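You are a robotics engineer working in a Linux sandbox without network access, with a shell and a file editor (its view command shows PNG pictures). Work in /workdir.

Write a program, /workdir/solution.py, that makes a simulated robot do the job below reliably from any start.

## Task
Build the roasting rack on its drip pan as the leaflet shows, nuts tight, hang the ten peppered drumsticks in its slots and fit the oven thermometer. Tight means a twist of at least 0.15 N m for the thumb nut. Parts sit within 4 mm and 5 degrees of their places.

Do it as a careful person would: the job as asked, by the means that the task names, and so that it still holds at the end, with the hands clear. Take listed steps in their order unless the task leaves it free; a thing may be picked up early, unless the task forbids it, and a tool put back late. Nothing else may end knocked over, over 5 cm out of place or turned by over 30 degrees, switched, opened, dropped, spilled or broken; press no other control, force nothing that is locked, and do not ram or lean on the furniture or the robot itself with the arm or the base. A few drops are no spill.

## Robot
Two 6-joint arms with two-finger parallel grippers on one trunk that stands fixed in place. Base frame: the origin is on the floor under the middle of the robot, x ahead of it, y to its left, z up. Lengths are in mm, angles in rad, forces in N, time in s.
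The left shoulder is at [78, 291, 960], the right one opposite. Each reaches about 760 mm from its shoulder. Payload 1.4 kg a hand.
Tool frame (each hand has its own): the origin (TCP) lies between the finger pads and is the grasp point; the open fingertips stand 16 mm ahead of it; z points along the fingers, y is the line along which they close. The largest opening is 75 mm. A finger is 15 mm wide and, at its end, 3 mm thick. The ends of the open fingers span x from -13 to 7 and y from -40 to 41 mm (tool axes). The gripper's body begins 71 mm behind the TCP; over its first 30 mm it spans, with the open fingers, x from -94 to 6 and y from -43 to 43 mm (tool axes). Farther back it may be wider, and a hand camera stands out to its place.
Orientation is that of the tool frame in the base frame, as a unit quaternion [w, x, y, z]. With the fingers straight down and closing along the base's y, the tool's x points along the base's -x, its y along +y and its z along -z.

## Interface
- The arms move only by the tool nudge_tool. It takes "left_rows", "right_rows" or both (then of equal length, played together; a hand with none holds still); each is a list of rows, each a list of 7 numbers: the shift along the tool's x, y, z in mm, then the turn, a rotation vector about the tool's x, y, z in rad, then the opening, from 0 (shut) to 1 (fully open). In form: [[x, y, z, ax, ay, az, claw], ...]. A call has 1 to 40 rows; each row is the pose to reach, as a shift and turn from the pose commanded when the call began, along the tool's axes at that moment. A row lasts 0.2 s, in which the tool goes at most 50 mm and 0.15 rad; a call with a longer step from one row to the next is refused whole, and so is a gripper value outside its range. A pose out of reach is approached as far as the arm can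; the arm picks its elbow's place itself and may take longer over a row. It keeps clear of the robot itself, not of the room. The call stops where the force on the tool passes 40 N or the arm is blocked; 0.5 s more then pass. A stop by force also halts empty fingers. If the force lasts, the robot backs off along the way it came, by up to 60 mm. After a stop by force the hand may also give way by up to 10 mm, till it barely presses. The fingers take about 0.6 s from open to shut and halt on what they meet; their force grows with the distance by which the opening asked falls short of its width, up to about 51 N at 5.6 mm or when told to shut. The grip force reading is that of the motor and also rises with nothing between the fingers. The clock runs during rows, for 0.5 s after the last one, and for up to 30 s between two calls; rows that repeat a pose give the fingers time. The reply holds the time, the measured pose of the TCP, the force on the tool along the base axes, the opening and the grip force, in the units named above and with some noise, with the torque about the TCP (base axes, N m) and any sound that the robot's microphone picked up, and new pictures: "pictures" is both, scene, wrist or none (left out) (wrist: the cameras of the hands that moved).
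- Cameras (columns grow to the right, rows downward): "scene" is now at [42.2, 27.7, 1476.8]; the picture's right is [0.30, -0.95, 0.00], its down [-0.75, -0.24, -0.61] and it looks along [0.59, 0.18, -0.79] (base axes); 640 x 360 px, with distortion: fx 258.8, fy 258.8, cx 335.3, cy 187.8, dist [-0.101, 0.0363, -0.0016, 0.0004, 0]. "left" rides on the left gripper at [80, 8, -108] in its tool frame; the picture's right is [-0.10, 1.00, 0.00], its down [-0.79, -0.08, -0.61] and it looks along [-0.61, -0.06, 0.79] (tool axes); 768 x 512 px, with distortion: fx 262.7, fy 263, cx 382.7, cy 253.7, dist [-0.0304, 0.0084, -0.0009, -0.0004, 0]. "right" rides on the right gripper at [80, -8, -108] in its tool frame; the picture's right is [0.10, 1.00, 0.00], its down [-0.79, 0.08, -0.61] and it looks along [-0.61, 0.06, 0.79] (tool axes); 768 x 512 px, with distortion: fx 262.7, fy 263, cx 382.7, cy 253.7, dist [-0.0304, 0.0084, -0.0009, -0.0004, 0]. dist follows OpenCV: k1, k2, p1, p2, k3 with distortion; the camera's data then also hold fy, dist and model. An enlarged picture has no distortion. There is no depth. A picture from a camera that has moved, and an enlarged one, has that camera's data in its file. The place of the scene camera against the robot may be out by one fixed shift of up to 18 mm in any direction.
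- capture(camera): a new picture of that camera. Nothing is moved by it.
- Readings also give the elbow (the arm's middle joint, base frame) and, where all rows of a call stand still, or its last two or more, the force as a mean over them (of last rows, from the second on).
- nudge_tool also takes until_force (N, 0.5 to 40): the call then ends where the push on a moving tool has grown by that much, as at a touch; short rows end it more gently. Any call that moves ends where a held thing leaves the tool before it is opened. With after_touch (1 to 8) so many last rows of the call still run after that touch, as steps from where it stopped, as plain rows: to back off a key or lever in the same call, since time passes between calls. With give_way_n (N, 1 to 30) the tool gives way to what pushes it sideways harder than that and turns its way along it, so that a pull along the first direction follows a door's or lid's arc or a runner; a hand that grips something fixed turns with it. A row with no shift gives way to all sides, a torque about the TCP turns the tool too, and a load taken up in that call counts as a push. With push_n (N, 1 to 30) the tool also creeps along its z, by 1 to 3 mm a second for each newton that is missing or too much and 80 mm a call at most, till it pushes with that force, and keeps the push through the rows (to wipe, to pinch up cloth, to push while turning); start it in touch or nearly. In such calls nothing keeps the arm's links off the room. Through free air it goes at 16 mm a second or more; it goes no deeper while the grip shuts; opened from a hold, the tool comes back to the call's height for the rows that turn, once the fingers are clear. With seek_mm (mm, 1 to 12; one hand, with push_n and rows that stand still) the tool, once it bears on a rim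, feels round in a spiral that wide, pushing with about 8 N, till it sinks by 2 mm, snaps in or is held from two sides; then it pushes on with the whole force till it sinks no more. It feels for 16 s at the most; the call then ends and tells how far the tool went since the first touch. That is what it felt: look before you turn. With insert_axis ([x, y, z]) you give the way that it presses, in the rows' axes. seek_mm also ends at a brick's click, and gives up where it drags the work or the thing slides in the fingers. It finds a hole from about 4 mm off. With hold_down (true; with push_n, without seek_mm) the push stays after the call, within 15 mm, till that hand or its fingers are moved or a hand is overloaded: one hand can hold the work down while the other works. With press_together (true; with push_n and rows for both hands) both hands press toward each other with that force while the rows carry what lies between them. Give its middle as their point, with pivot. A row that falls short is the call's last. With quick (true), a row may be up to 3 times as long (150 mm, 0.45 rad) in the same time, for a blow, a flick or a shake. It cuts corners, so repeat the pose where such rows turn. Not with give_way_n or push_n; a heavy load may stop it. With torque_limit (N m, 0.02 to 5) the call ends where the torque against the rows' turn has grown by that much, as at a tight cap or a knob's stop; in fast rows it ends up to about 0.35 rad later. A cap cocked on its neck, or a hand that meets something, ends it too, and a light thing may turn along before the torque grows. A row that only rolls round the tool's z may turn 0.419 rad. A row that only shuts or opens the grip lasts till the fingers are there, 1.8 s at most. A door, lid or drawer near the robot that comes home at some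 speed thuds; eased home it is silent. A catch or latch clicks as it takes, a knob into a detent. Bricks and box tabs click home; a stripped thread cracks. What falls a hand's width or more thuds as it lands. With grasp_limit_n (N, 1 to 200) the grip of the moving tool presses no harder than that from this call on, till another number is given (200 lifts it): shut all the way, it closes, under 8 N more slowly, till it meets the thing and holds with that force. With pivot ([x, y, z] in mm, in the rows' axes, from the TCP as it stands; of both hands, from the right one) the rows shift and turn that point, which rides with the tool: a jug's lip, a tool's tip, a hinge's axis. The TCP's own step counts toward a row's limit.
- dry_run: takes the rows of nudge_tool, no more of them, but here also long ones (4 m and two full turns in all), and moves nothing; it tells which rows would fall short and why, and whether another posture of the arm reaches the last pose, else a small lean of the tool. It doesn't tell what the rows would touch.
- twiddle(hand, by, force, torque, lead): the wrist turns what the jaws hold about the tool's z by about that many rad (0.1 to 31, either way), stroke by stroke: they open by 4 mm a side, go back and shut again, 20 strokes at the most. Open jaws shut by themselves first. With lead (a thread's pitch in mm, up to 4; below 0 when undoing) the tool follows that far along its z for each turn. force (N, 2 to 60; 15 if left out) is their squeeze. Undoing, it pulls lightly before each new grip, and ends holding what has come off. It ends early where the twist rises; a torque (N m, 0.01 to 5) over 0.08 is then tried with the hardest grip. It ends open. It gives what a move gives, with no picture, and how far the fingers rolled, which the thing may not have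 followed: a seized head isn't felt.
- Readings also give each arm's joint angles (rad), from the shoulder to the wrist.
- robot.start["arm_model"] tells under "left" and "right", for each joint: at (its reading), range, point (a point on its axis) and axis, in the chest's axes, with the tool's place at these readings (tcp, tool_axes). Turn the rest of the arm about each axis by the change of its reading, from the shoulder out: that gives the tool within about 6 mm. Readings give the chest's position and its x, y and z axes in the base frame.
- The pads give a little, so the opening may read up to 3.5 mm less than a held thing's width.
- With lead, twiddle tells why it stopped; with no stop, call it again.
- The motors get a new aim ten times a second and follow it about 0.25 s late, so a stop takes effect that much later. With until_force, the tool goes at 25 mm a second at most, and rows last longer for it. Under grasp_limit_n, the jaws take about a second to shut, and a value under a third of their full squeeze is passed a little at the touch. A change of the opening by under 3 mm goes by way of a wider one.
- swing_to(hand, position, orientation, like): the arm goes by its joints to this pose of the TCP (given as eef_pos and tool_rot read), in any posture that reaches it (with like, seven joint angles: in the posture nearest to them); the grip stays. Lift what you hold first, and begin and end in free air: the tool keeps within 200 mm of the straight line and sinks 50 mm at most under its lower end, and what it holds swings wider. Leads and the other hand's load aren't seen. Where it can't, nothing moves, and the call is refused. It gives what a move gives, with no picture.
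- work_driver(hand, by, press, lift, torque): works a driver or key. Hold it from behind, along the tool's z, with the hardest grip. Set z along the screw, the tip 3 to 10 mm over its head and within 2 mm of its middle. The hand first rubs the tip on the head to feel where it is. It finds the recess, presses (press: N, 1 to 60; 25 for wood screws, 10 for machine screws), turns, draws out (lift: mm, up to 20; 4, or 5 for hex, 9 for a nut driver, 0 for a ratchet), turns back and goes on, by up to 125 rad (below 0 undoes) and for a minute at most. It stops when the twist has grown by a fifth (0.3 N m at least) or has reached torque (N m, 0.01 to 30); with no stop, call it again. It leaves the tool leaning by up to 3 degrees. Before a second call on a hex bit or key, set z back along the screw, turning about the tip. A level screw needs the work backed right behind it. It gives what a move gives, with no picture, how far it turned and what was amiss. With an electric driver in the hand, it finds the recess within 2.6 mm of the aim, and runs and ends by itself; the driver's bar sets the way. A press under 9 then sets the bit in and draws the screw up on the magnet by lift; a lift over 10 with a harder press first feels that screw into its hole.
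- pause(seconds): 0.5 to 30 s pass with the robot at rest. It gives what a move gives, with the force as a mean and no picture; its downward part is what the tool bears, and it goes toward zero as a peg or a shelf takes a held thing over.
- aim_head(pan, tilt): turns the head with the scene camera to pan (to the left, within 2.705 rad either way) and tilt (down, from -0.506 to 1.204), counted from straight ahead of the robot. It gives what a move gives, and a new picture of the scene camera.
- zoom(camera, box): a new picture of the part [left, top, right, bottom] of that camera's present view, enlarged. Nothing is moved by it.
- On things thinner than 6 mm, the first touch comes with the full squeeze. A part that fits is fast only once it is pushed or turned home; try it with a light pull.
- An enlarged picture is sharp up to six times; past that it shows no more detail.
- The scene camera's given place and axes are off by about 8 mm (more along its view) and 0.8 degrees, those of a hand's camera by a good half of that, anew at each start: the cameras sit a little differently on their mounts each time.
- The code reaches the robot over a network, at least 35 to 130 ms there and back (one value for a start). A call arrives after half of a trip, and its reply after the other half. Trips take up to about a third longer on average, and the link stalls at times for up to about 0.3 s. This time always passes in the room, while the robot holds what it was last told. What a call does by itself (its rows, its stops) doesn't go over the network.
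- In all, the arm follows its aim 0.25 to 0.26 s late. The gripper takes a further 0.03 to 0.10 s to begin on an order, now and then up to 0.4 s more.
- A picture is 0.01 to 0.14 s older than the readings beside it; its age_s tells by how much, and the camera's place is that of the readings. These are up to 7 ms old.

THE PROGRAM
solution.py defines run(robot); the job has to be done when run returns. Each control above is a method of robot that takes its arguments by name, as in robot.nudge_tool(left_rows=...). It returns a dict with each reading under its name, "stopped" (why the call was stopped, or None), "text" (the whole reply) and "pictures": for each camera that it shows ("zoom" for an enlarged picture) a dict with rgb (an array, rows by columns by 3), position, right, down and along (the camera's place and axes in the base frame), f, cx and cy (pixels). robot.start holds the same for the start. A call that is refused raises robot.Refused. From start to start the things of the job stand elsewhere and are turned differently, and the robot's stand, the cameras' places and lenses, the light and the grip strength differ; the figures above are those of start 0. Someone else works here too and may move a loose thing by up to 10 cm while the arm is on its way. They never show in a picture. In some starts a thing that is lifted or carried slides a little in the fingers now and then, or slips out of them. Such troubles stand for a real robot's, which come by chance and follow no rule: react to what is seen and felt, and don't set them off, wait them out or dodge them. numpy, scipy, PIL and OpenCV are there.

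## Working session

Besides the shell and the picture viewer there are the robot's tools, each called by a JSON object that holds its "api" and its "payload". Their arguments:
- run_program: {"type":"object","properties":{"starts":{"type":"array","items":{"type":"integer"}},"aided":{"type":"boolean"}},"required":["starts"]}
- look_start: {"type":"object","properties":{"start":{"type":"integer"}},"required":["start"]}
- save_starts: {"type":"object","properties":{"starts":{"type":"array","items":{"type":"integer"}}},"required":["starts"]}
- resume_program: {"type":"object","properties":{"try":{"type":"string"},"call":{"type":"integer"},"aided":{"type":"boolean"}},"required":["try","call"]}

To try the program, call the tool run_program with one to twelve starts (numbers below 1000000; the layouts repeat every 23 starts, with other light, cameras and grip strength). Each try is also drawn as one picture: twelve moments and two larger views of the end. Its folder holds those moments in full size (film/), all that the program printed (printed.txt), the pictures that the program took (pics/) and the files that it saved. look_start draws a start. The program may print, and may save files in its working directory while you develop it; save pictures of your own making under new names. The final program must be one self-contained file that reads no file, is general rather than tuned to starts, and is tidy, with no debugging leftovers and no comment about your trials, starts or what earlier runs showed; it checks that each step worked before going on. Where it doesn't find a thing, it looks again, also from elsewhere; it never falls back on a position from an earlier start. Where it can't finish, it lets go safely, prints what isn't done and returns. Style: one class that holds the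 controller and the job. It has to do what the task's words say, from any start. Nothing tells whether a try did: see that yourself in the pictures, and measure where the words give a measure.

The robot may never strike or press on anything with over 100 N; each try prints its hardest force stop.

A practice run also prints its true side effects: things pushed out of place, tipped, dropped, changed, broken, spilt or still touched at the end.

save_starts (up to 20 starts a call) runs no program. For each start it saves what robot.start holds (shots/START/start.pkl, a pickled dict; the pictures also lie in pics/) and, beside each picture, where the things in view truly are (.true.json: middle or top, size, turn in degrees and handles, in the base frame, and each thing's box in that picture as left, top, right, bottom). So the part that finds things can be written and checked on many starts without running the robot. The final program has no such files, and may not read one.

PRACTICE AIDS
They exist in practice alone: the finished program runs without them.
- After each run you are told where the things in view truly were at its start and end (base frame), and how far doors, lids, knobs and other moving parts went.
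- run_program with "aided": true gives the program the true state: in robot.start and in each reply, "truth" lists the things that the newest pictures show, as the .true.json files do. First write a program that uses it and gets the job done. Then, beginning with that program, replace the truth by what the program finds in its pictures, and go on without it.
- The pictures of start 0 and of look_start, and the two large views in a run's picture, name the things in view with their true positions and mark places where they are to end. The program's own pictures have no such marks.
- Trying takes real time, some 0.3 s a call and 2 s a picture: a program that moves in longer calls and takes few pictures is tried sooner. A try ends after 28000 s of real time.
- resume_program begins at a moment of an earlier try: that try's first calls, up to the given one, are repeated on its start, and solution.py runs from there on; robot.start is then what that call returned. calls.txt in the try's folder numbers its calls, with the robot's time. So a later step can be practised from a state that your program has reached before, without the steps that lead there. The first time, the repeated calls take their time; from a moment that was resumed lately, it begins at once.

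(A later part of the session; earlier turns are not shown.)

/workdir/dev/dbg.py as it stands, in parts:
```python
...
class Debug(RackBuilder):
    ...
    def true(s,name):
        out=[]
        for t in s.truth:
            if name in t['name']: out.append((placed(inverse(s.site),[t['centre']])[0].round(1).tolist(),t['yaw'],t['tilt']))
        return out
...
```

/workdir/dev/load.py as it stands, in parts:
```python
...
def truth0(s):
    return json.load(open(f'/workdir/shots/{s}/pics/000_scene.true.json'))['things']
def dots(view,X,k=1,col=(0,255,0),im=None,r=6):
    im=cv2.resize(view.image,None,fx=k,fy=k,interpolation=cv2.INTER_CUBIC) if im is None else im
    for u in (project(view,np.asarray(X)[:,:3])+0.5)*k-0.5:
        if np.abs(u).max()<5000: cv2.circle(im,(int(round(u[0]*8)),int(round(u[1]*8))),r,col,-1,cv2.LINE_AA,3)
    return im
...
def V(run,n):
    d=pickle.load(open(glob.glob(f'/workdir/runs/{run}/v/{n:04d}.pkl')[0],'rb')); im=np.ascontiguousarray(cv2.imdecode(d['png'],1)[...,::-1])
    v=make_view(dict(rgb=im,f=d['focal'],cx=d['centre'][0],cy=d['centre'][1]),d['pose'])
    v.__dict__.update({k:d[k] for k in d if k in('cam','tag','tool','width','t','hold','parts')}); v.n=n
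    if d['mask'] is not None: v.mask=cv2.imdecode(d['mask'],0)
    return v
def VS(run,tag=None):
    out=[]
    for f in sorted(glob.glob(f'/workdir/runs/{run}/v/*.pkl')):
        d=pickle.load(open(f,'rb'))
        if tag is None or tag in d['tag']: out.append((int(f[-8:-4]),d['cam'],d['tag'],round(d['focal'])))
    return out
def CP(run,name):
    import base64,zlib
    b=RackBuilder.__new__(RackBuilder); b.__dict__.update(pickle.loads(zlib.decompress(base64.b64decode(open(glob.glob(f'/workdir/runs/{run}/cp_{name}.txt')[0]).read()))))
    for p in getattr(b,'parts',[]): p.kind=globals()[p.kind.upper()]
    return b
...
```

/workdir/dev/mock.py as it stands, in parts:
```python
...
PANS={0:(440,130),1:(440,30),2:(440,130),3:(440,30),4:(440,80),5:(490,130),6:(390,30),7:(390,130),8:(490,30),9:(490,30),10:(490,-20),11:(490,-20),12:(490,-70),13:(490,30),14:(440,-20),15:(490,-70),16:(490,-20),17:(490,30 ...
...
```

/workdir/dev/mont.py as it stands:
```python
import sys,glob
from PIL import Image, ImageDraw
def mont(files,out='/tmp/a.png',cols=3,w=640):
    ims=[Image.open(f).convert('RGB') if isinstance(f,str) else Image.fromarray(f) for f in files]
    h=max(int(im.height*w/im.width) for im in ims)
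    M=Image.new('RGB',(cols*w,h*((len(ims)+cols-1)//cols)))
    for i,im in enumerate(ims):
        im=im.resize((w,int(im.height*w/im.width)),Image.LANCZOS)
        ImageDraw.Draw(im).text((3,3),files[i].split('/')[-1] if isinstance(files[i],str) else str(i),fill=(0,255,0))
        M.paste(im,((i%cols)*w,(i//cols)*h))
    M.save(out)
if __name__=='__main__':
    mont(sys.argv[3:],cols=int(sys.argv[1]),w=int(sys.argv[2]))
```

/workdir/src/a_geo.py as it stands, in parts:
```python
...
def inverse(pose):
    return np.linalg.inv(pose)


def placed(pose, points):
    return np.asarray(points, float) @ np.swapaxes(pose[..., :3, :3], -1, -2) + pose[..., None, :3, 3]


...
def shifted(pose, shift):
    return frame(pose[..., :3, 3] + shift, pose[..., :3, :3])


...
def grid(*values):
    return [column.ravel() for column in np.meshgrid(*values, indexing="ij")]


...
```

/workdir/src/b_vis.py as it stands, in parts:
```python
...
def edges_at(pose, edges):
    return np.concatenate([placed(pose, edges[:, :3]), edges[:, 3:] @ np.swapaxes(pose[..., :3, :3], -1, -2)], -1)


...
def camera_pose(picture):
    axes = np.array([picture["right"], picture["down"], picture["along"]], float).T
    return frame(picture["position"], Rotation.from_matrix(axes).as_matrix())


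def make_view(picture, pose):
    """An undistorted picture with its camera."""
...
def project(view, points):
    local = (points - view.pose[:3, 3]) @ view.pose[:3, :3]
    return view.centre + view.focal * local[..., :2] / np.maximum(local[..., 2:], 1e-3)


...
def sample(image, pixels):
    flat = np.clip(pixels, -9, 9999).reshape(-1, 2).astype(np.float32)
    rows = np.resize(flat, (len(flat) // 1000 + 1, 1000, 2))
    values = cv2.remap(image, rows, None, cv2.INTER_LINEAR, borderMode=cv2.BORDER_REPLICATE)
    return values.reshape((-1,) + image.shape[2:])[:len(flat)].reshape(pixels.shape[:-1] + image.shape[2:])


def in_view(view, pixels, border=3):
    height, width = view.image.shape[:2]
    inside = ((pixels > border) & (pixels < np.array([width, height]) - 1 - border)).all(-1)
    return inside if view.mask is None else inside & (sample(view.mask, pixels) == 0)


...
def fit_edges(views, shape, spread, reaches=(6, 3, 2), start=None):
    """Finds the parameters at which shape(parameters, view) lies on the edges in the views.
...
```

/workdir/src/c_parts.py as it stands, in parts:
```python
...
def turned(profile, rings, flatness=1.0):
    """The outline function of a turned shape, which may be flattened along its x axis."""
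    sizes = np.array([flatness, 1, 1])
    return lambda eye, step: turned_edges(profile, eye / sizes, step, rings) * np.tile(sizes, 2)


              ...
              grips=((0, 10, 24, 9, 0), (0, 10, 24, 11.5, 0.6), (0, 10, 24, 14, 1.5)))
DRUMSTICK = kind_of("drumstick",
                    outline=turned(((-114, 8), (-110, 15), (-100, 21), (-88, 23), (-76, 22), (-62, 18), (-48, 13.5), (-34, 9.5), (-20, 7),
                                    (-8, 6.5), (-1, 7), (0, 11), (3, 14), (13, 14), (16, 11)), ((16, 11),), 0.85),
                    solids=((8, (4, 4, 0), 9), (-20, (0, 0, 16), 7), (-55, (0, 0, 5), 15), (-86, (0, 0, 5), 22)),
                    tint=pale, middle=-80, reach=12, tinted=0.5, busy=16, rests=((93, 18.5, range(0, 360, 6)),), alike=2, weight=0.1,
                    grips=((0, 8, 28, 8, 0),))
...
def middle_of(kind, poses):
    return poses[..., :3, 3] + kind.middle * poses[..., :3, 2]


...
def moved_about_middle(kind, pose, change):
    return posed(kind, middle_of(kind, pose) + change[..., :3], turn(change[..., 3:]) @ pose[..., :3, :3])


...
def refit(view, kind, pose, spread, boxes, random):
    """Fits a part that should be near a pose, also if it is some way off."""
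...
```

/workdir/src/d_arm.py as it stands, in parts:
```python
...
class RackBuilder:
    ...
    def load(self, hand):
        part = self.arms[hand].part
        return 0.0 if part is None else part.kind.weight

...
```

View /tmp/a.png

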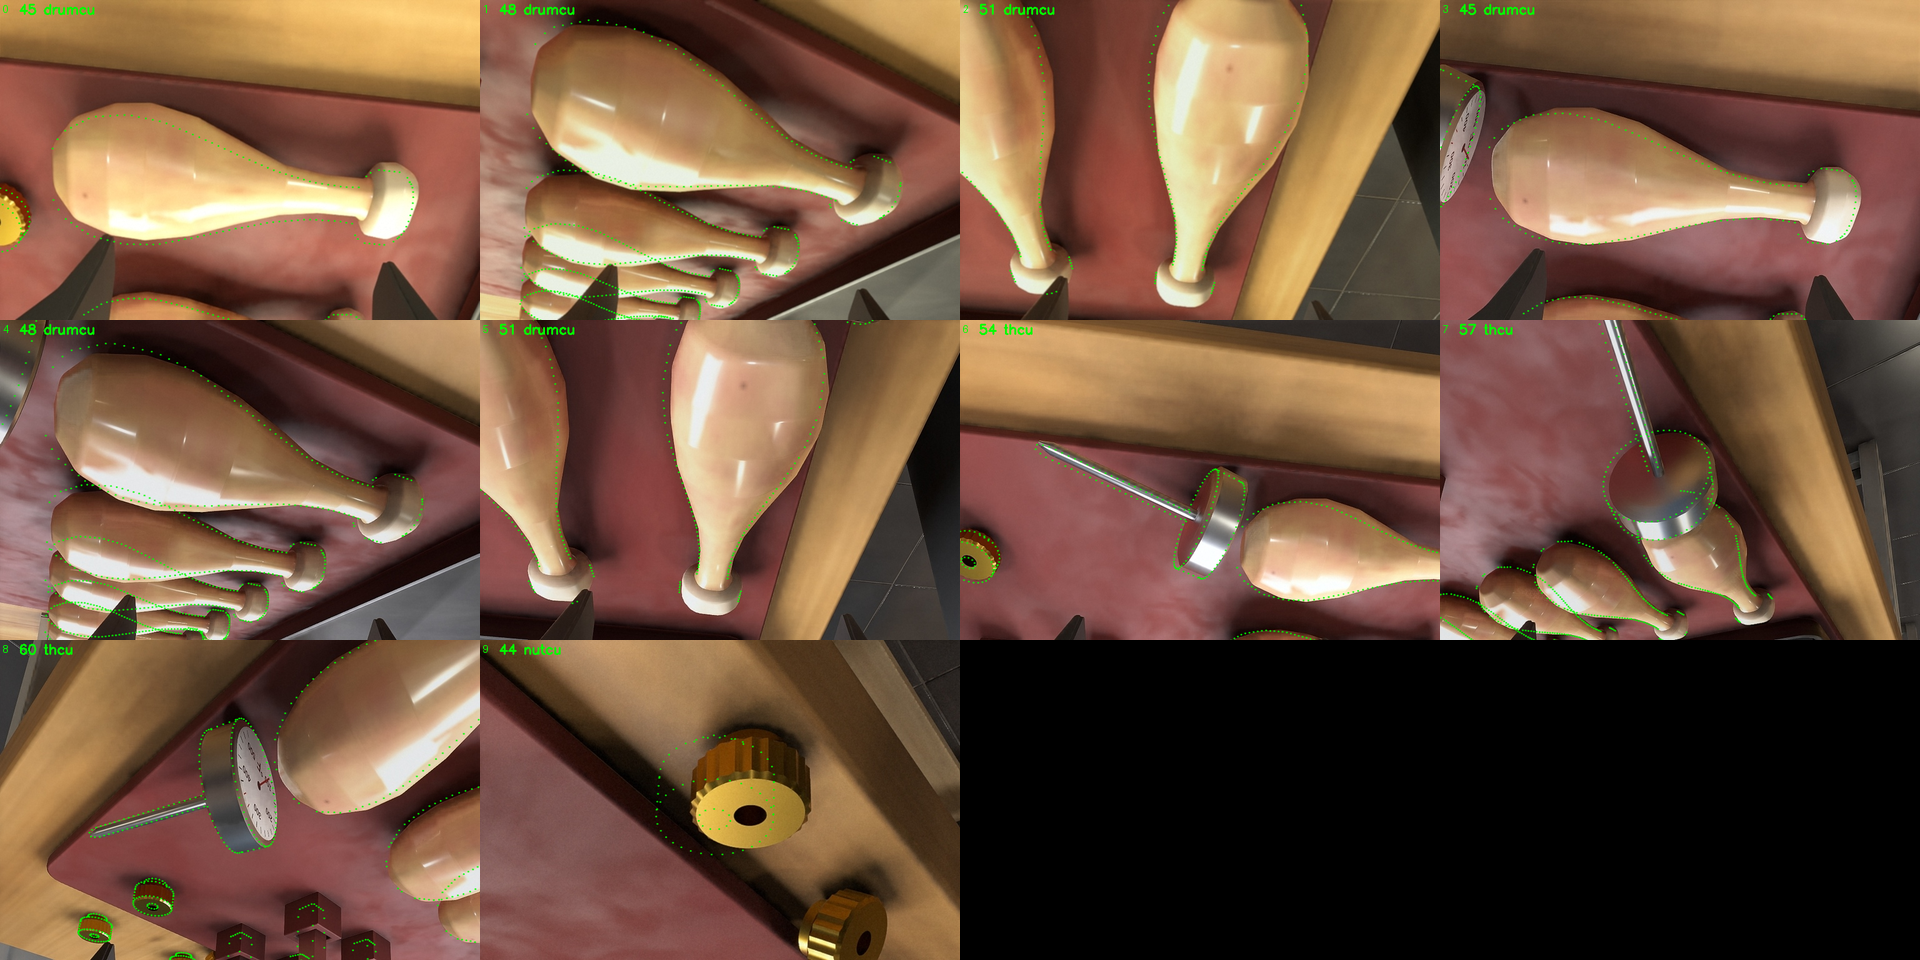

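```bash
cd /workdir/dev; cat > t26.py <<'E'
from load import *
Z=np.array([-114,-108,-98,-86,-74,-62,-48,-34,-22,-8,-1.,0,4,12,16]); R=np.array([8,16,21.5,23,21.8,18.5,13.5,9.3,6.8,6.3,6.3,11,14,14,11.])
def prof(p):
    z=Z.copy(); z[0]+=p[-4]; z[-3]+=p[-3]; z[-2]+=p[-2]; return tuple(zip(z,R+p[:len(R)])),0.85+p[-1]/20
views=[V(r,n) for r in('010_start9','010_start12') for n in(45,48,51)]
for v in views:
    v.mask=None
    ds=[p for k,p in v.parts if k=='drumstick' and p[1,3]<0]; v.p0=min(ds,key=lambda p:p[0,3])
    v.p0=refit(v,DRUMSTICK,v.p0,np.diag([3,3,0.7,0.01,0.01,0.04])**2,(),np.random.default_rng(0)).pose
n=len(R)+4
def shape(p,v,cur=[None]):
    i=[id(w) for w in views].index(id(v)); pr,fl=prof(p[:n]); pose=moved_about_middle(DRUMSTICK,v.p0,p[n+6*i:n+6*i+6])
    eye=placed(inverse(v.p0),[v.pose[:3,3]])[0]
    if not hasattr(v,'E'):
        pr0,fl0=prof(np.zeros(n)); v.E=turned(pr0,((16,11),),fl0)(eye,1.5)
    E=v.E.copy(); z0=E[:,2].copy(); z,r=np.array(pr).T
    k=np.interp(z0,Z,r)/np.interp(z0,Z,R); E[:,0]*=k*fl/0.85; E[:,1]*=k; E[:,2]=np.interp(z0,Z,z)
    return edges_at(pose,E)
f=fit_edges(views,shape,np.r_[[1.5]*n,np.tile([2,2,0.7,0.01,0.01,0.03],6)],(5,3,2,2))
print(f.share,np.array(prof(f.values[:n])[0]).round(1).tolist(),prof(f.values[:n])[1]); print(f.values[n:].reshape(-1,6))
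for i,v in enumerate(views):
    p=moved_about_middle(DRUMSTICK,v.p0,f.values[n+6*i:n+6*i+6]); print(p[:3,3],p[:3,2],middle_of(DRUMSTICK,p))
mont([dots(v,shape(f.values,v)) for v in views],cols=3,w=620)
E
python t26.py; python - <<'E'
import json
for t in json.load(open('/workdir/shots/9/pics/000_scene.true.json'))['things']: print({k:v for k,v in t.items() if k!='box'})
E
```

```text
0.6799336650082919 [[-114.1, 8.1], [-108.0, 16.7], [-98.0, 21.4], [-86.0, 23.4], [-74.0, 22.2], [-62.0, 18.7], [-48.0, 14.0], [-34.0, 9.5], [-22.0, 7.5], [-8.0, 6.9], [-1.0, 7.6], [0.0, 11.2], [3.5, 14.3], [11.7, 14.0], [16.0, 10.4]] 0.8563234898809541
[[-0.37  0.14  0.07 -0.   -0.   -0.  ]
 [-0.36 -0.15  0.12 -0.   -0.    0.01]
 [ 0.12 -0.85 -0.26 -0.    0.    0.  ]
 [-0.25  0.18 -0.01 -0.   -0.   -0.  ]
 [-0.33 -0.56 -0.15  0.    0.   -0.01]
 [ 0.11 -0.91 -0.24 -0.    0.    0.  ]]
[-140.86 -151.84  763.76] [ 0.03  1.   -0.05] [-143.21 -231.69  768.06]
[-138.63 -151.39  763.53] [ 0.04  1.   -0.07] [-141.57 -231.15  768.97]
[-137.89 -151.72  764.46] [ 0.04  1.   -0.05] [-141.48 -231.53  768.6 ]
[-138.06 -151.31  763.62] [ 0.03  1.   -0.06] [-140.76 -231.14  768.19]
[-136.04 -150.3   762.44] [ 0.07  0.99 -0.09] [-141.42 -229.78  769.8 ]
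[-137.91 -153.57  764.34] [ 0.04  1.   -0.07] [-141.24 -233.32  769.71]
{'name': 'rack leg', 'centre': [455.0, -305.0, 833.0], 'size': [12.0, 12.0, 166.0], 'yaw': -90.0, 'tilt': 0, 'foot_top_z': [750.0, 916.0]}
{'name': 'rack leg', 'centre': [455.0, -370.0, 833.0], 'size': [12.0, 12.0, 166.0], 'yaw': -90.0, 'tilt': 0, 'foot_top_z': [750.0, 916.0]}
{'name': 'rack leg', 'centre': [520.0, -305.0, 833.0], 'size': [12.0, 12.0, 166.0], 'yaw': -90.0, 'tilt': 0, 'foot_top_z': [750.0, 916.0]}
{'name': 'rack leg', 'centre': [520.0, -370.0, 833.0], 'size': [12.0, 12.0, 166.0], 'yaw': -90.0, 'tilt': 0, 'foot_top_z': [750.0, 916.0]}
{'name': 'slotted plate', 'centre': [490.0, 395.0, 777.0], 'size': [140.0, 316.0, 30.0], 'yaw': -90.0, 'tilt': 0, 'foot_top_z': [762.0, 792.0]}
{'name': 'chicken drumstick', 'centre': [349.0, 231.0, 766.0], 'size': [37.0, 46.0, 130.0], 'yaw': 94.0, 'tilt': 93, 'foot_top_z': [744.0, 789.0]}
{'name': 'chicken drumstick', 'centre': [424.0, 231.0, 766.0], 'size': [37.0, 46.0, 130.0], 'yaw': 87.0, 'tilt': 93, 'foot_top_z': [744.0, 789.0]}
{'name': 'chicken drumstick', 'centre': [488.0, 231.0, 766.0], 'size': [37.0, 46.0, 130.0], 'yaw': 92.0, 'tilt': 93, 'foot_top_z': [744.0, 789.0]}
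{'name': 'chicken drumstick', 'centre': [562.0, 231.0, 766.0], 'size': [37.0, 46.0, 130.0], 'yaw': 86.0, 'tilt': 93, 'foot_top_z': [744.0, 789.0]}
{'name': 'chicken drumstick', 'centre': [625.0, 231.0, 766.0], 'size': [37.0, 46.0, 130.0], 'yaw': 93.0, 'tilt': 93, 'foot_top_z': [744.0, 789.0]}
{'name': 'chicken drumstick', 'centre': [350.0, -171.0, 766.0], 'size': [37.0, 46.0, 130.0], 'yaw': -92.0, 'tilt': 93, 'foot_top_z': [744.0, 789.0]}
{'name': 'chicken drumstick', 'centre': [424.0, -171.0, 766.0], 'size': [37.0, 46.0, 130.0], 'yaw': -86.0, 'tilt': 93, 'foot_top_z': [744.0, 789.0]}
{'name': 'chicken drumstick', 'centre': [487.0, -171.0, 766.0], 'size': [37.0, 46.0, 130.0], 'yaw': -93.0, 'tilt': 93, 'foot_top_z': [744.0, 789.0]}
{'name': 'chicken drumstick', 'centre': [562.0, -171.0, 766.0], 'size': [37.0, 46.0, 130.0], 'yaw': -87.0, 'tilt': 93, 'foot_top_z': [744.0, 789.0]}
{'name': 'chicken drumstick', 'centre': [625.0, -171.0, 766.0], 'size': [37.0, 46.0, 130.0], 'yaw': -94.0, 'tilt': 93, 'foot_top_z': [744.0, 789.0]}
{'name': 'oven thermometer', 'centre': [657.0, -372.0, 758.0], 'size': [44.0, 44.0, 80.0], 'yaw': -72.0, 'tilt': 65, 'foot_top_z': [717.0, 798.0]}
```

View /tmp/a.png

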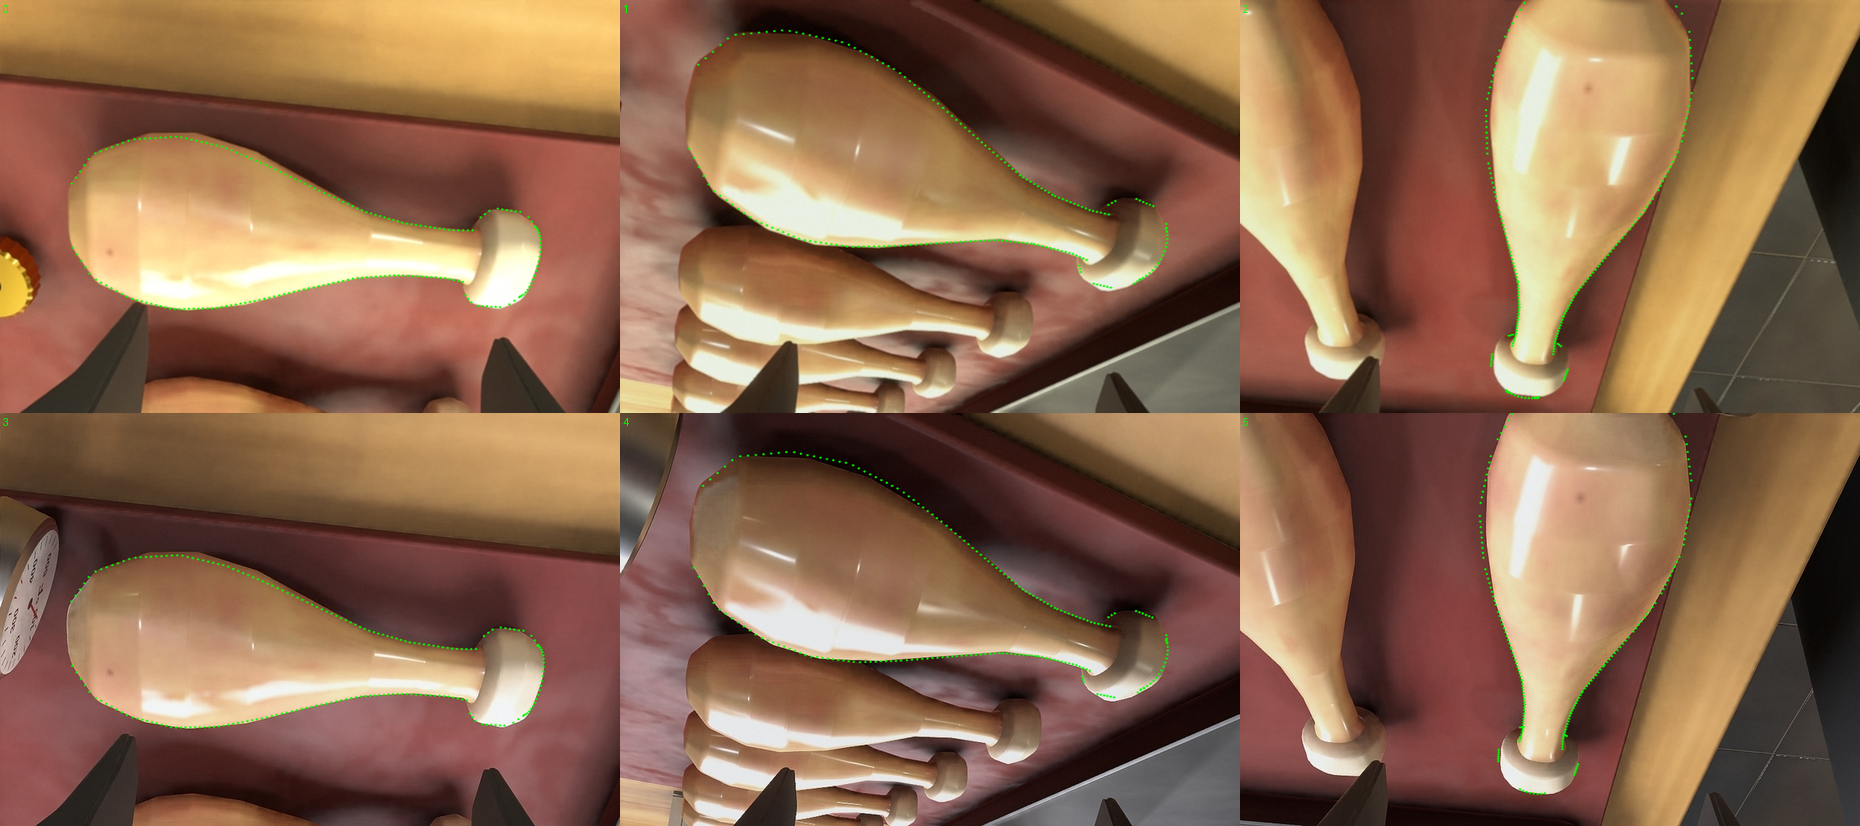

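```bash
cd /workdir/runs; ls 010_start4/pics | head -50 | tr '\n' ' '; cat 010_start4/pics/*_left.json | head -c 900; echo; sed -n 1,3p 010_start4/calls.txt | cut -c1-300; sed -n 12,18p 010_start4/calls.txt | cut -c1-200; grep -n look 010_start4/log.txt | cut -c1-120 | head -40;  grep -n look 010_start6/log.txt | cut -c1-120 | head -40; grep stock 010_start6/log.txt | cut -c1-400
```

```text
000_left.json 000_left.png 000_right.json 000_right.png 000_scene.json 000_scene.png 006_scene.json 006_scene.png 007_scene.json 007_scene.png 008_zoom.json 008_zoom.png 009_zoom.json 009_zoom.png 010_zoom.json 010_zoom.png 011_zoom.json 011_zoom.png 012_zoom.json 012_zoom.png 013_zoom.json 013_zoom.png 014_zoom.json 014_zoom.png 015_zoom.json 015_zoom.png 016_zoom.json 016_zoom.png 020_left.json 020_left.png 023_left.json 023_left.png 025_left.json 025_left.png 028_left.json 028_left.png 030_left.json 030_left.png 032_left.json 032_left.png 035_left.json 035_left.png 038_left.json 038_left.png 040_left.json 040_left.png 043_left.json 043_left.png 048_right.json 048_right.png {"position": [175.6, 102.8, 1114.9], "right": [0.1063, 0.9943, -0.0136], "down": [0.787, -0.0758, 0.6123], "along": [0.6078, -0.0758, -0.7905], "f": 262.7, "cx": 382.7, "cy": 253.7, "fy": 263.0, "dist": [-0.0304, 0.0084, -0.0009, -0.0004, 0], "model": "radial", "age_s": 0.115}{"position": [277.2, 189.9, 1109.6], "right": [0.5812, 0.8138, -0.0032], "down": [0.5902, -0.419, 0.6899], "along": [0.5601, -0.403, -0.7239], "f": 262.7, "cx": 382.7, "cy": 253.7, "fy": 263.0, "dist": [-0.0304, 0.0084, -0.0009, -0.0004, 0], "model": "radial", "age_s": 0.121}{"position": [382.0, 347.5, 1101.8], "right": [0.9057, 0.3856, 0.1762], "down": [0.1933, -0.7454, 0.6379], "along": [0.3774, -0.5437, -0.7497], "f": 262.7, "cx": 382.7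, "cy": 253.7, "fy": 263.0, "dist": [-0.0304, 0.0084, -0.0009, -0.0004, 0], "model": "radial", "age_s": 0.127}{"position": [240.7, 110.2, 1101.8], "right": [-0.1294, 0.9916, -0.012
1 1.0 s nudge_tool
2 5.2 s nudge_tool
3 6.2 s nudge_tool
12 14.0 s zoom
13 14.1 s zoom
14 14.2 s zoom
15 14.3 s zoom
16 32.3 s nudge_tool
17 36.1 s nudge_tool
18 36.2 s capture
7:[18 36s]   look left 89 0.63 [33.6  6.4 -9.8] [-3.2 -1.   2.9]
8:[20 39s]   look left UNMATCHED
9:[22 43s]   look left 90 0.53 [-0.9 -3.7  0.1] [ 0.  -0.2  0. ]
10:[24 47s]   look left UNMATCHED
11:[26 51s]   look left 63 0.56 [-0.6 -0.4 -0.9] [-0.4  0.4 -0. ]
12:[28 52s]   look left 97 0.92 [-1.6 12.5  5.7] [-2.4 -0.6  2.2]
13:[30 55s]   look left 100 0.78 [-1.6 -0.1 -1.3] [-0.  -0.8  0.5]
14:[32 58s]   look left 121 0.83 [-1.7 -2.8  0.4] [-0.3  0.1 -0.2]
15:[34 62s]   look left 141 0.85 [ 4.8 -1.9 -2.2] [0.1 0.4 0.1]
16:[36 66s]   look left 73 0.87 [ 0.1  0.7 -0.4] [ 0.2 -0.1 -0. ]
17:[36 66s]   look left 326 0.93 [-0.7  1.8  1.6] [ 0.   0.1 -0.1]
18:[40 76s]   look right 65 0.65 [ 36.7  26.4 -15.6] [-0.4 -2.1  3.3]
19:[42 79s]   look right UNMATCHED
20:[44 83s]   look right 89 0.62 [ 0.1 -1.7  0.5] [-0.1 -0.  -0. ]
21:[46 87s]   look right UNMATCHED
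22:[48 90s]   look right 70 0.58 [-2.1 -0.9  2.1] [0.6 0.3 0.5]
23:[50 92s]   look right 73 0.65 [ 33.8  18.3 -12.2] [ 0.8 -3.2  2.8]
24:[52 95s]   look right UNMATCHED
25:[54 100s]   look right 72 0.53 [-1.  -8.2  0.5] [-1.6  0.9 -0. ]
26:[56 104s]   look right 44 0.58 [-3.7  4.  -5.7] [0.4 0.6 0.8]
27:[58 107s]   look right 58 0.59 [37.2 -1.5 -6.7] [ 1.2 -0.5  3.2]
28:[60 111s]   look right 73 0.62 [ 0.  -4.   0.4] [-0.1  0.3 -0.2]
29:[62 114s]   look right 65 0.57 [ 5.1 -0.7 -0.6] [-0.2 -0.3 -0.2]
30:[64 116s]   look right UNMATCHED
31:[66 120s]   look right 87 0.63 [1.4 2.  0.8] [-0.1  0.4  0.2]
32:[68 123s]   look right UNMATCHED
7:[15 37s]   look left 94 0.63 [  3.9  13.  -13.1] [-1.7 -0.3 -0.4]
8:[17 40s]   look left UNMATCHED
9:[19 44s]   look left UNMATCHED
10:[21 48s]   look left UNMATCHED
11:[23 51s]   look left 81 0.68 [0.8 5.1 1.3] [-0.3  0.6 -0. ]
12:[25 53s]   look left 67 0.51 [ 1.5 15.1 -3. ] [-1.5 -0.4 -0.2]
13:[27 56s]   look left UNMATCHED
14:[29 58s]   look left UNMATCHED
15:[31 63s]   look left 153 0.77 [-17.2 -15.7   6.5] [-0.2  1.8 -1.4]
16:[33 66s]   look left UNMATCHED
17:[35 71s]   look left UNMATCHED
18:[37 73s]   look left UNMATCHED
19:[39 76s]   look left 71 0.54 [-0.9 15.5 -2.7] [-1.5 -0.8  0.1]
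20:[41 79s]   look left UNMATCHED
21:[43 82s]   look left 73 0.53 [-0.1 -0.8  0.7] [ 0.5  0.7 -0.4]
22:[45 87s]   look left 102 0.51 [-6.  -2.6  4.6] [ 0.2 -0.  -0.7]
23:[47 91s]   look left UNMATCHED
[12 14s] stock plate [ 29.2 360.7 762.7] t1 y36 0.69
[12 14s] stock drumstick [ 103.3 -232.3  767.5] t92 y94 0.72 [102.8 228.4 767.7] t91 y-96 0.69 [ 161.6 -232.5  767.8] t92 y87 0.68 [ 26.6 229.4 767.7] t91 y-90 0.68 [160.5 228.7 767.8] t91 y-88 0.62
[12 14s] stock leg [  -3.3 -399.4  897.8] t2 y107 0.53 [  -3.2 -334.1  897.9] t2 y105 0.48 [  61.4 -333.9  897.8] t3 y123 0.47 [  61.  -399.   897.9] t2 y-27 0.42
[12 14s] stock post [ 144.6 -366.6  818.1] t2 y111 0.47
[12 14s] stock nut [  26.  -497.2  749.9] t2 y-91 0.54 [ -35.6 -467.5  749.7] t2 y-87 0.51 [ -46.9 -409.5  759.8] t1 y124 0.46
[12 14s] stock thermometer [-112.3 -155.7  762.8] t159 y30 0.37
```

```bash
cd /workdir/dev; cat > t27.py <<'E'
from load import *
from mock import PANS
for n in range(20):
    st=pickle.load(open(f'/workdir/shots/{n}/start.pkl','rb')); out=[]
    for cam in('scene','right'):
        p=st['pictures'][cam]; v=make_view(p,shifted(camera_pose(p),-np.r_[PANS[n],0]))
        for pts in([(x,y,750) for x in(-110,-90,90) for y in(-300,-320,-410,-125)],[(x,y,740) for x in(-100,0,100) for y in(-500,-540)]+[(-195,y,740) for y in(-300,-200,-100)]):
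            u=project(v,np.array(pts,float)); ok=in_view(v,u)
            c=np.median(sample(v.soft,u[ok]),0)+6 if ok.any() else np.ones(3)
            out.append('%3d rg %.2f gb %.2f'%(c[0],np.log(c[0]/c[1]),np.log(c[1]/c[2])))
    print(n,' | '.join(out))
E
python t27.py; python - <<'E'
import sys; sys.path.insert(0,'/workdir/dev')
from load import *
import glob
ims=[cv2.imread(f)[...,::-1] for f in ['/workdir/runs/010_start6/pics/006_scene.png','/workdir/runs/010_start4/pics/020_left.png','/workdir/runs/010_start4/pics/048_right.png'] if glob.glob(f)]
print(sorted(glob.glob('/workdir/runs/010_start6/pics/*scene.png')))
mont(ims,cols=3,w=600)
E
```

```text
0 180 rg 0.55 gb 0.05 | 241 rg 0.27 gb 0.45 | 167 rg 0.55 gb 0.04 | 237 rg 0.19 gb 0.28
1 158 rg 0.48 gb 0.01 | 209 rg 0.18 gb 0.40 | 193 rg 0.48 gb 0.02 | 260 rg 0.16 gb 0.31
2 181 rg 0.49 gb 0.03 | 258 rg 0.21 gb 0.40 | 174 rg 0.49 gb 0.04 | 249 rg 0.13 gb 0.25
3 157 rg 0.60 gb 0.08 | 218 rg 0.28 gb 0.46 | 156 rg 0.55 gb 0.05 | 230 rg 0.21 gb 0.36
4 168 rg 0.58 gb 0.08 | 226 rg 0.28 gb 0.47 | 195 rg 0.57 gb 0.11 | 259 rg 0.17 gb 0.37
5 167 rg 0.47 gb 0.06 | 229 rg 0.21 gb 0.42 | 169 rg 0.52 gb 0.09 | 218 rg 0.14 gb 0.30
6 157 rg 0.65 gb 0.15 | 221 rg 0.36 gb 0.55 | 154 rg 0.64 gb 0.11 | 201 rg 0.31 gb 0.57
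7 153 rg 0.46 gb 0.09 | 151 rg 0.27 gb 0.24 | 193 rg 0.56 gb 0.09 | 258 rg 0.12 gb 0.31
8 148 rg 0.57 gb 0.10 | 206 rg 0.25 gb 0.52 | 186 rg 0.54 gb 0.14 | 260 rg 0.24 gb 0.38
9 160 rg 0.53 gb 0.26 | 220 rg 0.28 gb 0.54 | 141 rg 0.43 gb 0.17 | 243 rg 0.08 gb 0.34
10 130 rg 0.56 gb 0.01 | 192 rg 0.25 gb 0.41 | 148 rg 0.40 gb 0.04 | 236 rg 0.17 gb 0.33
11 159 rg 0.57 gb 0.05 | 224 rg 0.28 gb 0.43 | 177 rg 0.58 gb 0.02 | 242 rg 0.25 gb 0.40
12 147 rg 0.59 gb -0.01 | 211 rg 0.29 gb 0.34 | 119 rg 0.40 gb 0.13 | 244 rg 0.17 gb 0.30
13 137 rg 0.55 gb 0.07 | 194 rg 0.22 gb 0.48 | 183 rg 0.57 gb 0.12 | 248 rg 0.20 gb 0.36
14 152 rg 0.54 gb 0.18 | 230 rg 0.31 gb 0.51 | 155 rg 0.58 gb 0.08 | 213 rg 0.26 gb 0.46
15 160 rg 0.55 gb 0.01 | 243 rg 0.21 gb 0.37 | 200 rg 0.40 gb 0.04 | 260 rg 0.04 gb 0.23
16 165 rg 0.56 gb 0.04 | 236 rg 0.28 gb 0.44 | 189 rg 0.47 gb 0.03 | 260 rg 0.12 gb 0.26
17 159 rg 0.58 gb 0.05 | 199 rg 0.28 gb 0.47 | 156 rg 0.41 gb 0.03 | 250 rg 0.11 gb 0.30
18 161 rg 0.58 gb 0.05 | 214 rg 0.29 gb 0.48 | 167 rg 0.48 gb 0.03 | 253 rg 0.20 gb 0.34
19 161 rg 0.51 gb 0.10 | 246 rg 0.26 gb 0.49 | 178 rg 0.58 gb 0.12 | 251 rg 0.29 gb 0.52
['/workdir/runs/010_start6/pics/000_scene.png', '/workdir/runs/010_start6/pics/006_scene.png', '/workdir/runs/010_start6/pics/007_scene.png']
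```

View /tmp/a.png

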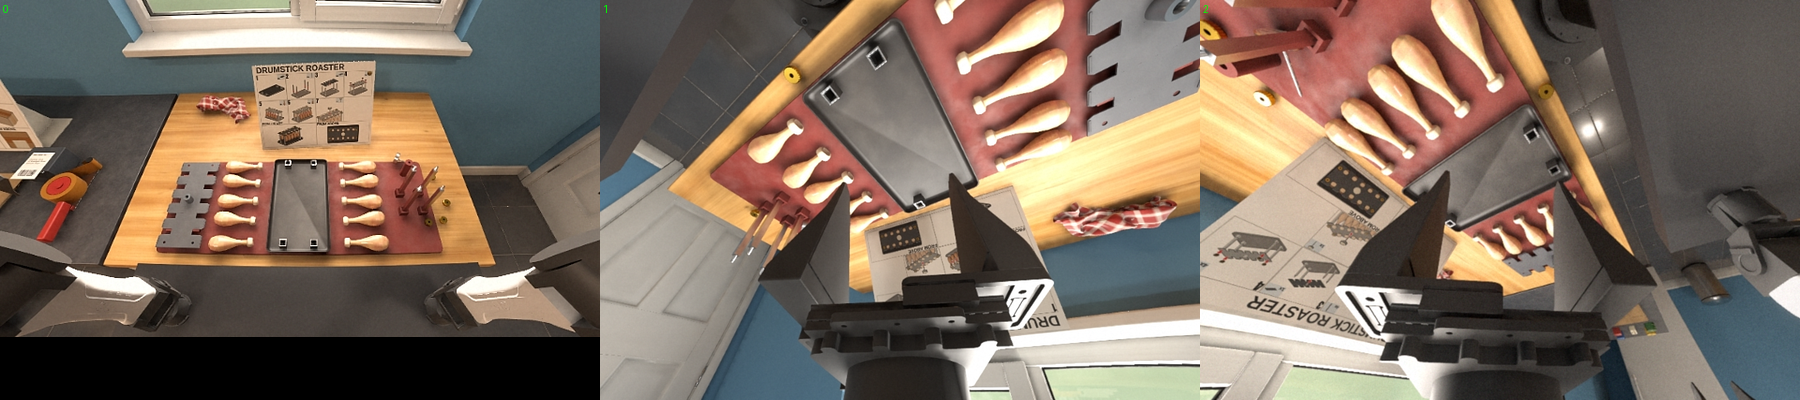

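```bash
cd /workdir/runs; grep -n -A3 'CHECKPOINT\|stock nut' 010_start3/log.txt | cut -c1-420; grep -h '  !' */log.txt | cut -c1-260 | sort -k4 | uniq -f3 | head -20; cd ../dev; python - <<'E'
from load import *
v=V('010_start3',43); b=CP('010_start3','ready'); print(b.site@v.tool); print(b.site@v.pose)
for r in('1','3','4','5','6','7','9','10','12'):
    print(r,[l.strip()[20:] for l in open(f'/workdir/runs/010_start{r}/log.txt') if 'stock nut' in l or 'stock therm' in l])
for n in range(20):
    from mock import PANS
    t=[t for t in truth0(n) if 'therm' in t['name']][0]; print(n,PANS[n],t['centre'],np.subtract(t['centre'][:2],PANS[n]),t['yaw'],t['tilt'],'r',np.hypot(t['centre'][0]-60,t['centre'][1]+300).round())
E
```

```text
5:[12 14s] stock nut [-193.  -353.5  749.9] t1 y10 0.46
6-[12 14s] stock thermometer [ 150.  -341.4  772.7] t73 y-173 0.45
7-[15 36s]   look left 100 0.84 [ 4.3 -9.7 -1.6] [ 0.3 -2.3 -2.2]
8-[17 38s]   look left 124 0.90 [-2.4 -0.5  0.5] [ 0.3  0.4 -0.2]
--
22:[41 87s] CHECKPOINT ready 41
23-[42 92s]   ! nudge_tool None ["right hand out of reach, approached as far as the arm can: row 18 (row 18: the arm would meet the robot's body; short by 10.0 mm and 0.052 rad)"]
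24-[43 92s]   look right UNMATCHED
25-[44 92s] Traceback (most recent call last):
[42 92s]   ! nudge_tool None ["right hand out of reach, approached as far as the arm can: row 18 (row 18: the arm would meet the robot's body; short by 10.0 mm and 0.052 rad)"]
[[  -0.59   -0.73    0.34  244.2 ]
 [  -0.64    0.68    0.36 -341.94]
 [  -0.49   -0.01   -0.87  808.85]
 [   0.      0.      0.      1.  ]]
[[  -0.78    0.2     0.59  167.76]
 [   0.62    0.34    0.71 -435.01]
 [  -0.06    0.92   -0.39  860.82]
 [   0.      0.      0.      1.  ]]
1 [' 136.1 -315.4  759.6] t1 y-39 0.67 [  82.3 -337.5  759.6] t1 y-26 0.66 [ -18.5 -475.3  749.9] t1 y-141 0.53 [ -85.2 -493.7  749.8] t2 y-91 0.51', 'ometer [ 201.5 -374.4  761.8] t89 y4 0.43']
3 ['-193.  -353.5  749.9] t1 y10 0.46', 'ometer [ 150.  -341.4  772.7] t73 y-173 0.45']
4 [' 195.8 -353.   749.8] t1 y-40 0.67 [-194.5  -87.8  749.6] t0 y5 0.66 [ -33.2 -467.9  750. ] t1 y176 0.53 [ 144.2 -420.8  761.6] t89 y146 0.48', 'ometer [-221.3 -321.2  763. ] t75 y0 0.37']
5 ['-141.4 -326.3  759.4] t2 y-22 0.70 [  68.2 -302.6  759.5] t1 y-32 0.68 [ -61.8 -439.2  759.8] t1 y141 0.59 [ 206.6 -374.5  744.9] t179 y159 0.56', 'ometer [-199.8 -575.   746.7] t179 y-129 0.60']
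6 ['  26.  -497.2  749.9] t2 y-91 0.54 [ -35.6 -467.5  749.7] t2 y-87 0.51 [ -46.9 -409.5  759.8] t1 y124 0.46', 'ometer [-112.3 -155.7  762.8] t159 y30 0.37']
7 [' 167.9 -329.1  759.5] t1 y-39 0.56 [  90.1 -477.8  750. ] t0 y88 0.54 [ -20.3 -486.5  749.9] t1 y-121 0.53', 'ometer [-230.6  435.3  762. ] t91 y168 0.42']
9 ['-115.6 -295.8  759.5] t1 y-29 0.65 [   2.1 -498.7  749.9] t2 y-48 0.60 [ -74.  -435.7  759.9] t1 y103 0.58 [-150.7 -482.1  744.9] t179 y131 0.46', 'ometer [-222.4 -294.1  763. ] t73 y0 0.41']
10 [' -41.8 -491.1  749.9] t2 y-61 0.56 [-175.9 -450.6  749.9] t1 y-124 0.33', 'ometer [ 292.7 -449.9  747. ] t180 y146 0.61']
12 [' -18.4 -491.5  749.9] t2 y-60 0.59 [-106.4 -487.6  749.9] t2 y-65 0.59 [-113.7 -396.9  759.8] t1 y123 0.48', 'ometer [-151.3 -283.5  771.7] t91 y69 0.52']
0 (440, 130) [635.0, -286.0, 784.0] [ 195. -416.] -63.0 163 r 575.0
1 (440, 30) [609.0, -346.0, 762.0] [ 169. -376.] 93.0 90 r 551.0
2 (440, 130) [635.0, -196.0, 758.0] [ 195. -326.] -168.0 65 r 584.0
3 (440, 30) [619.0, -311.0, 758.0] [ 179. -341.] 84.0 65 r 559.0
4 (440, 80) [530.0, -255.0, 772.0] [  90. -335.] -51.0 90 r 472.0
5 (490, 130) [289.0, -444.0, 780.0] [-201. -574.] 160.0 180 r 271.0
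6 (390, 30) [541.0, -346.0, 772.0] [ 151. -376.] 150.0 90 r 483.0
7 (390, 130) [269.0, -222.0, 772.0] [-121. -352.] 85.0 90 r 223.0
8 (490, 30) [669.0, -457.0, 780.0] [ 179. -487.] -22.0 180 r 629.0
9 (490, 30) [657.0, -372.0, 758.0] [ 167. -402.] -72.0 65 r 601.0
10 (490, -20) [781.0, -470.0, 780.0] [ 291. -450.] 154.0 180 r 741.0
11 (490, -20) [324.0, -424.0, 762.0] [-166. -404.] -68.0 90 r 292.0
12 (490, -70) [326.0, -383.0, 772.0] [-164. -313.] 160.0 90 r 279.0
13 (490, 30) [496.0, -505.0, 780.0] [   6. -535.] -123.0 180 r 482.0
14 (440, -20) [269.0, -382.0, 758.0] [-171. -362.] 86.0 65 r 225.0
15 (490, -70) [571.0, -380.0, 772.0] [  81. -310.] -114.0 90 r 517.0
16 (490, -20) [766.0, -437.0, 752.0] [ 276. -417.] -114.0 73 r 719.0
17 (490, 30) [683.0, -329.0, 784.0] [ 193. -359.] 145.0 160 r 624.0
18 (390, 80) [606.0, -130.0, 762.0] [ 216. -210.] 46.0 90 r 572.0
19 (490, -20) [670.0, -356.0, 758.0] [ 180. -336.] 7.0 65 r 613.0
```

```bash
cd /workdir/dev; python - <<'E'
from load import *
ims=[]
for r in('3','7','9','10'):
    n=[n for n,c,t,f in VS('010_start'+r) if c=='scene' and f>500][0]; v=V('010_start'+r,n)
    u=project(v,np.array(grid((-240,330),(-620,-150),(740,800))).T); lo=np.maximum(u.min(0),0).astype(int); hi=u.max(0).astype(int)
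    print(v.image.shape,lo,hi); im=v.image[lo[1]:hi[1],lo[0]:hi[0]]; ims.append(np.ascontiguousarray(im))
mont(ims,cols=2,w=900)
E
```

```text
(652, 1651, 3) [919   0] [1690  623]
(812, 1641, 3) [910  69] [1684  823]
(692, 1820, 3) [1013    0] [1863  666]
(687, 1519, 3) [825   0] [1553  571]
```

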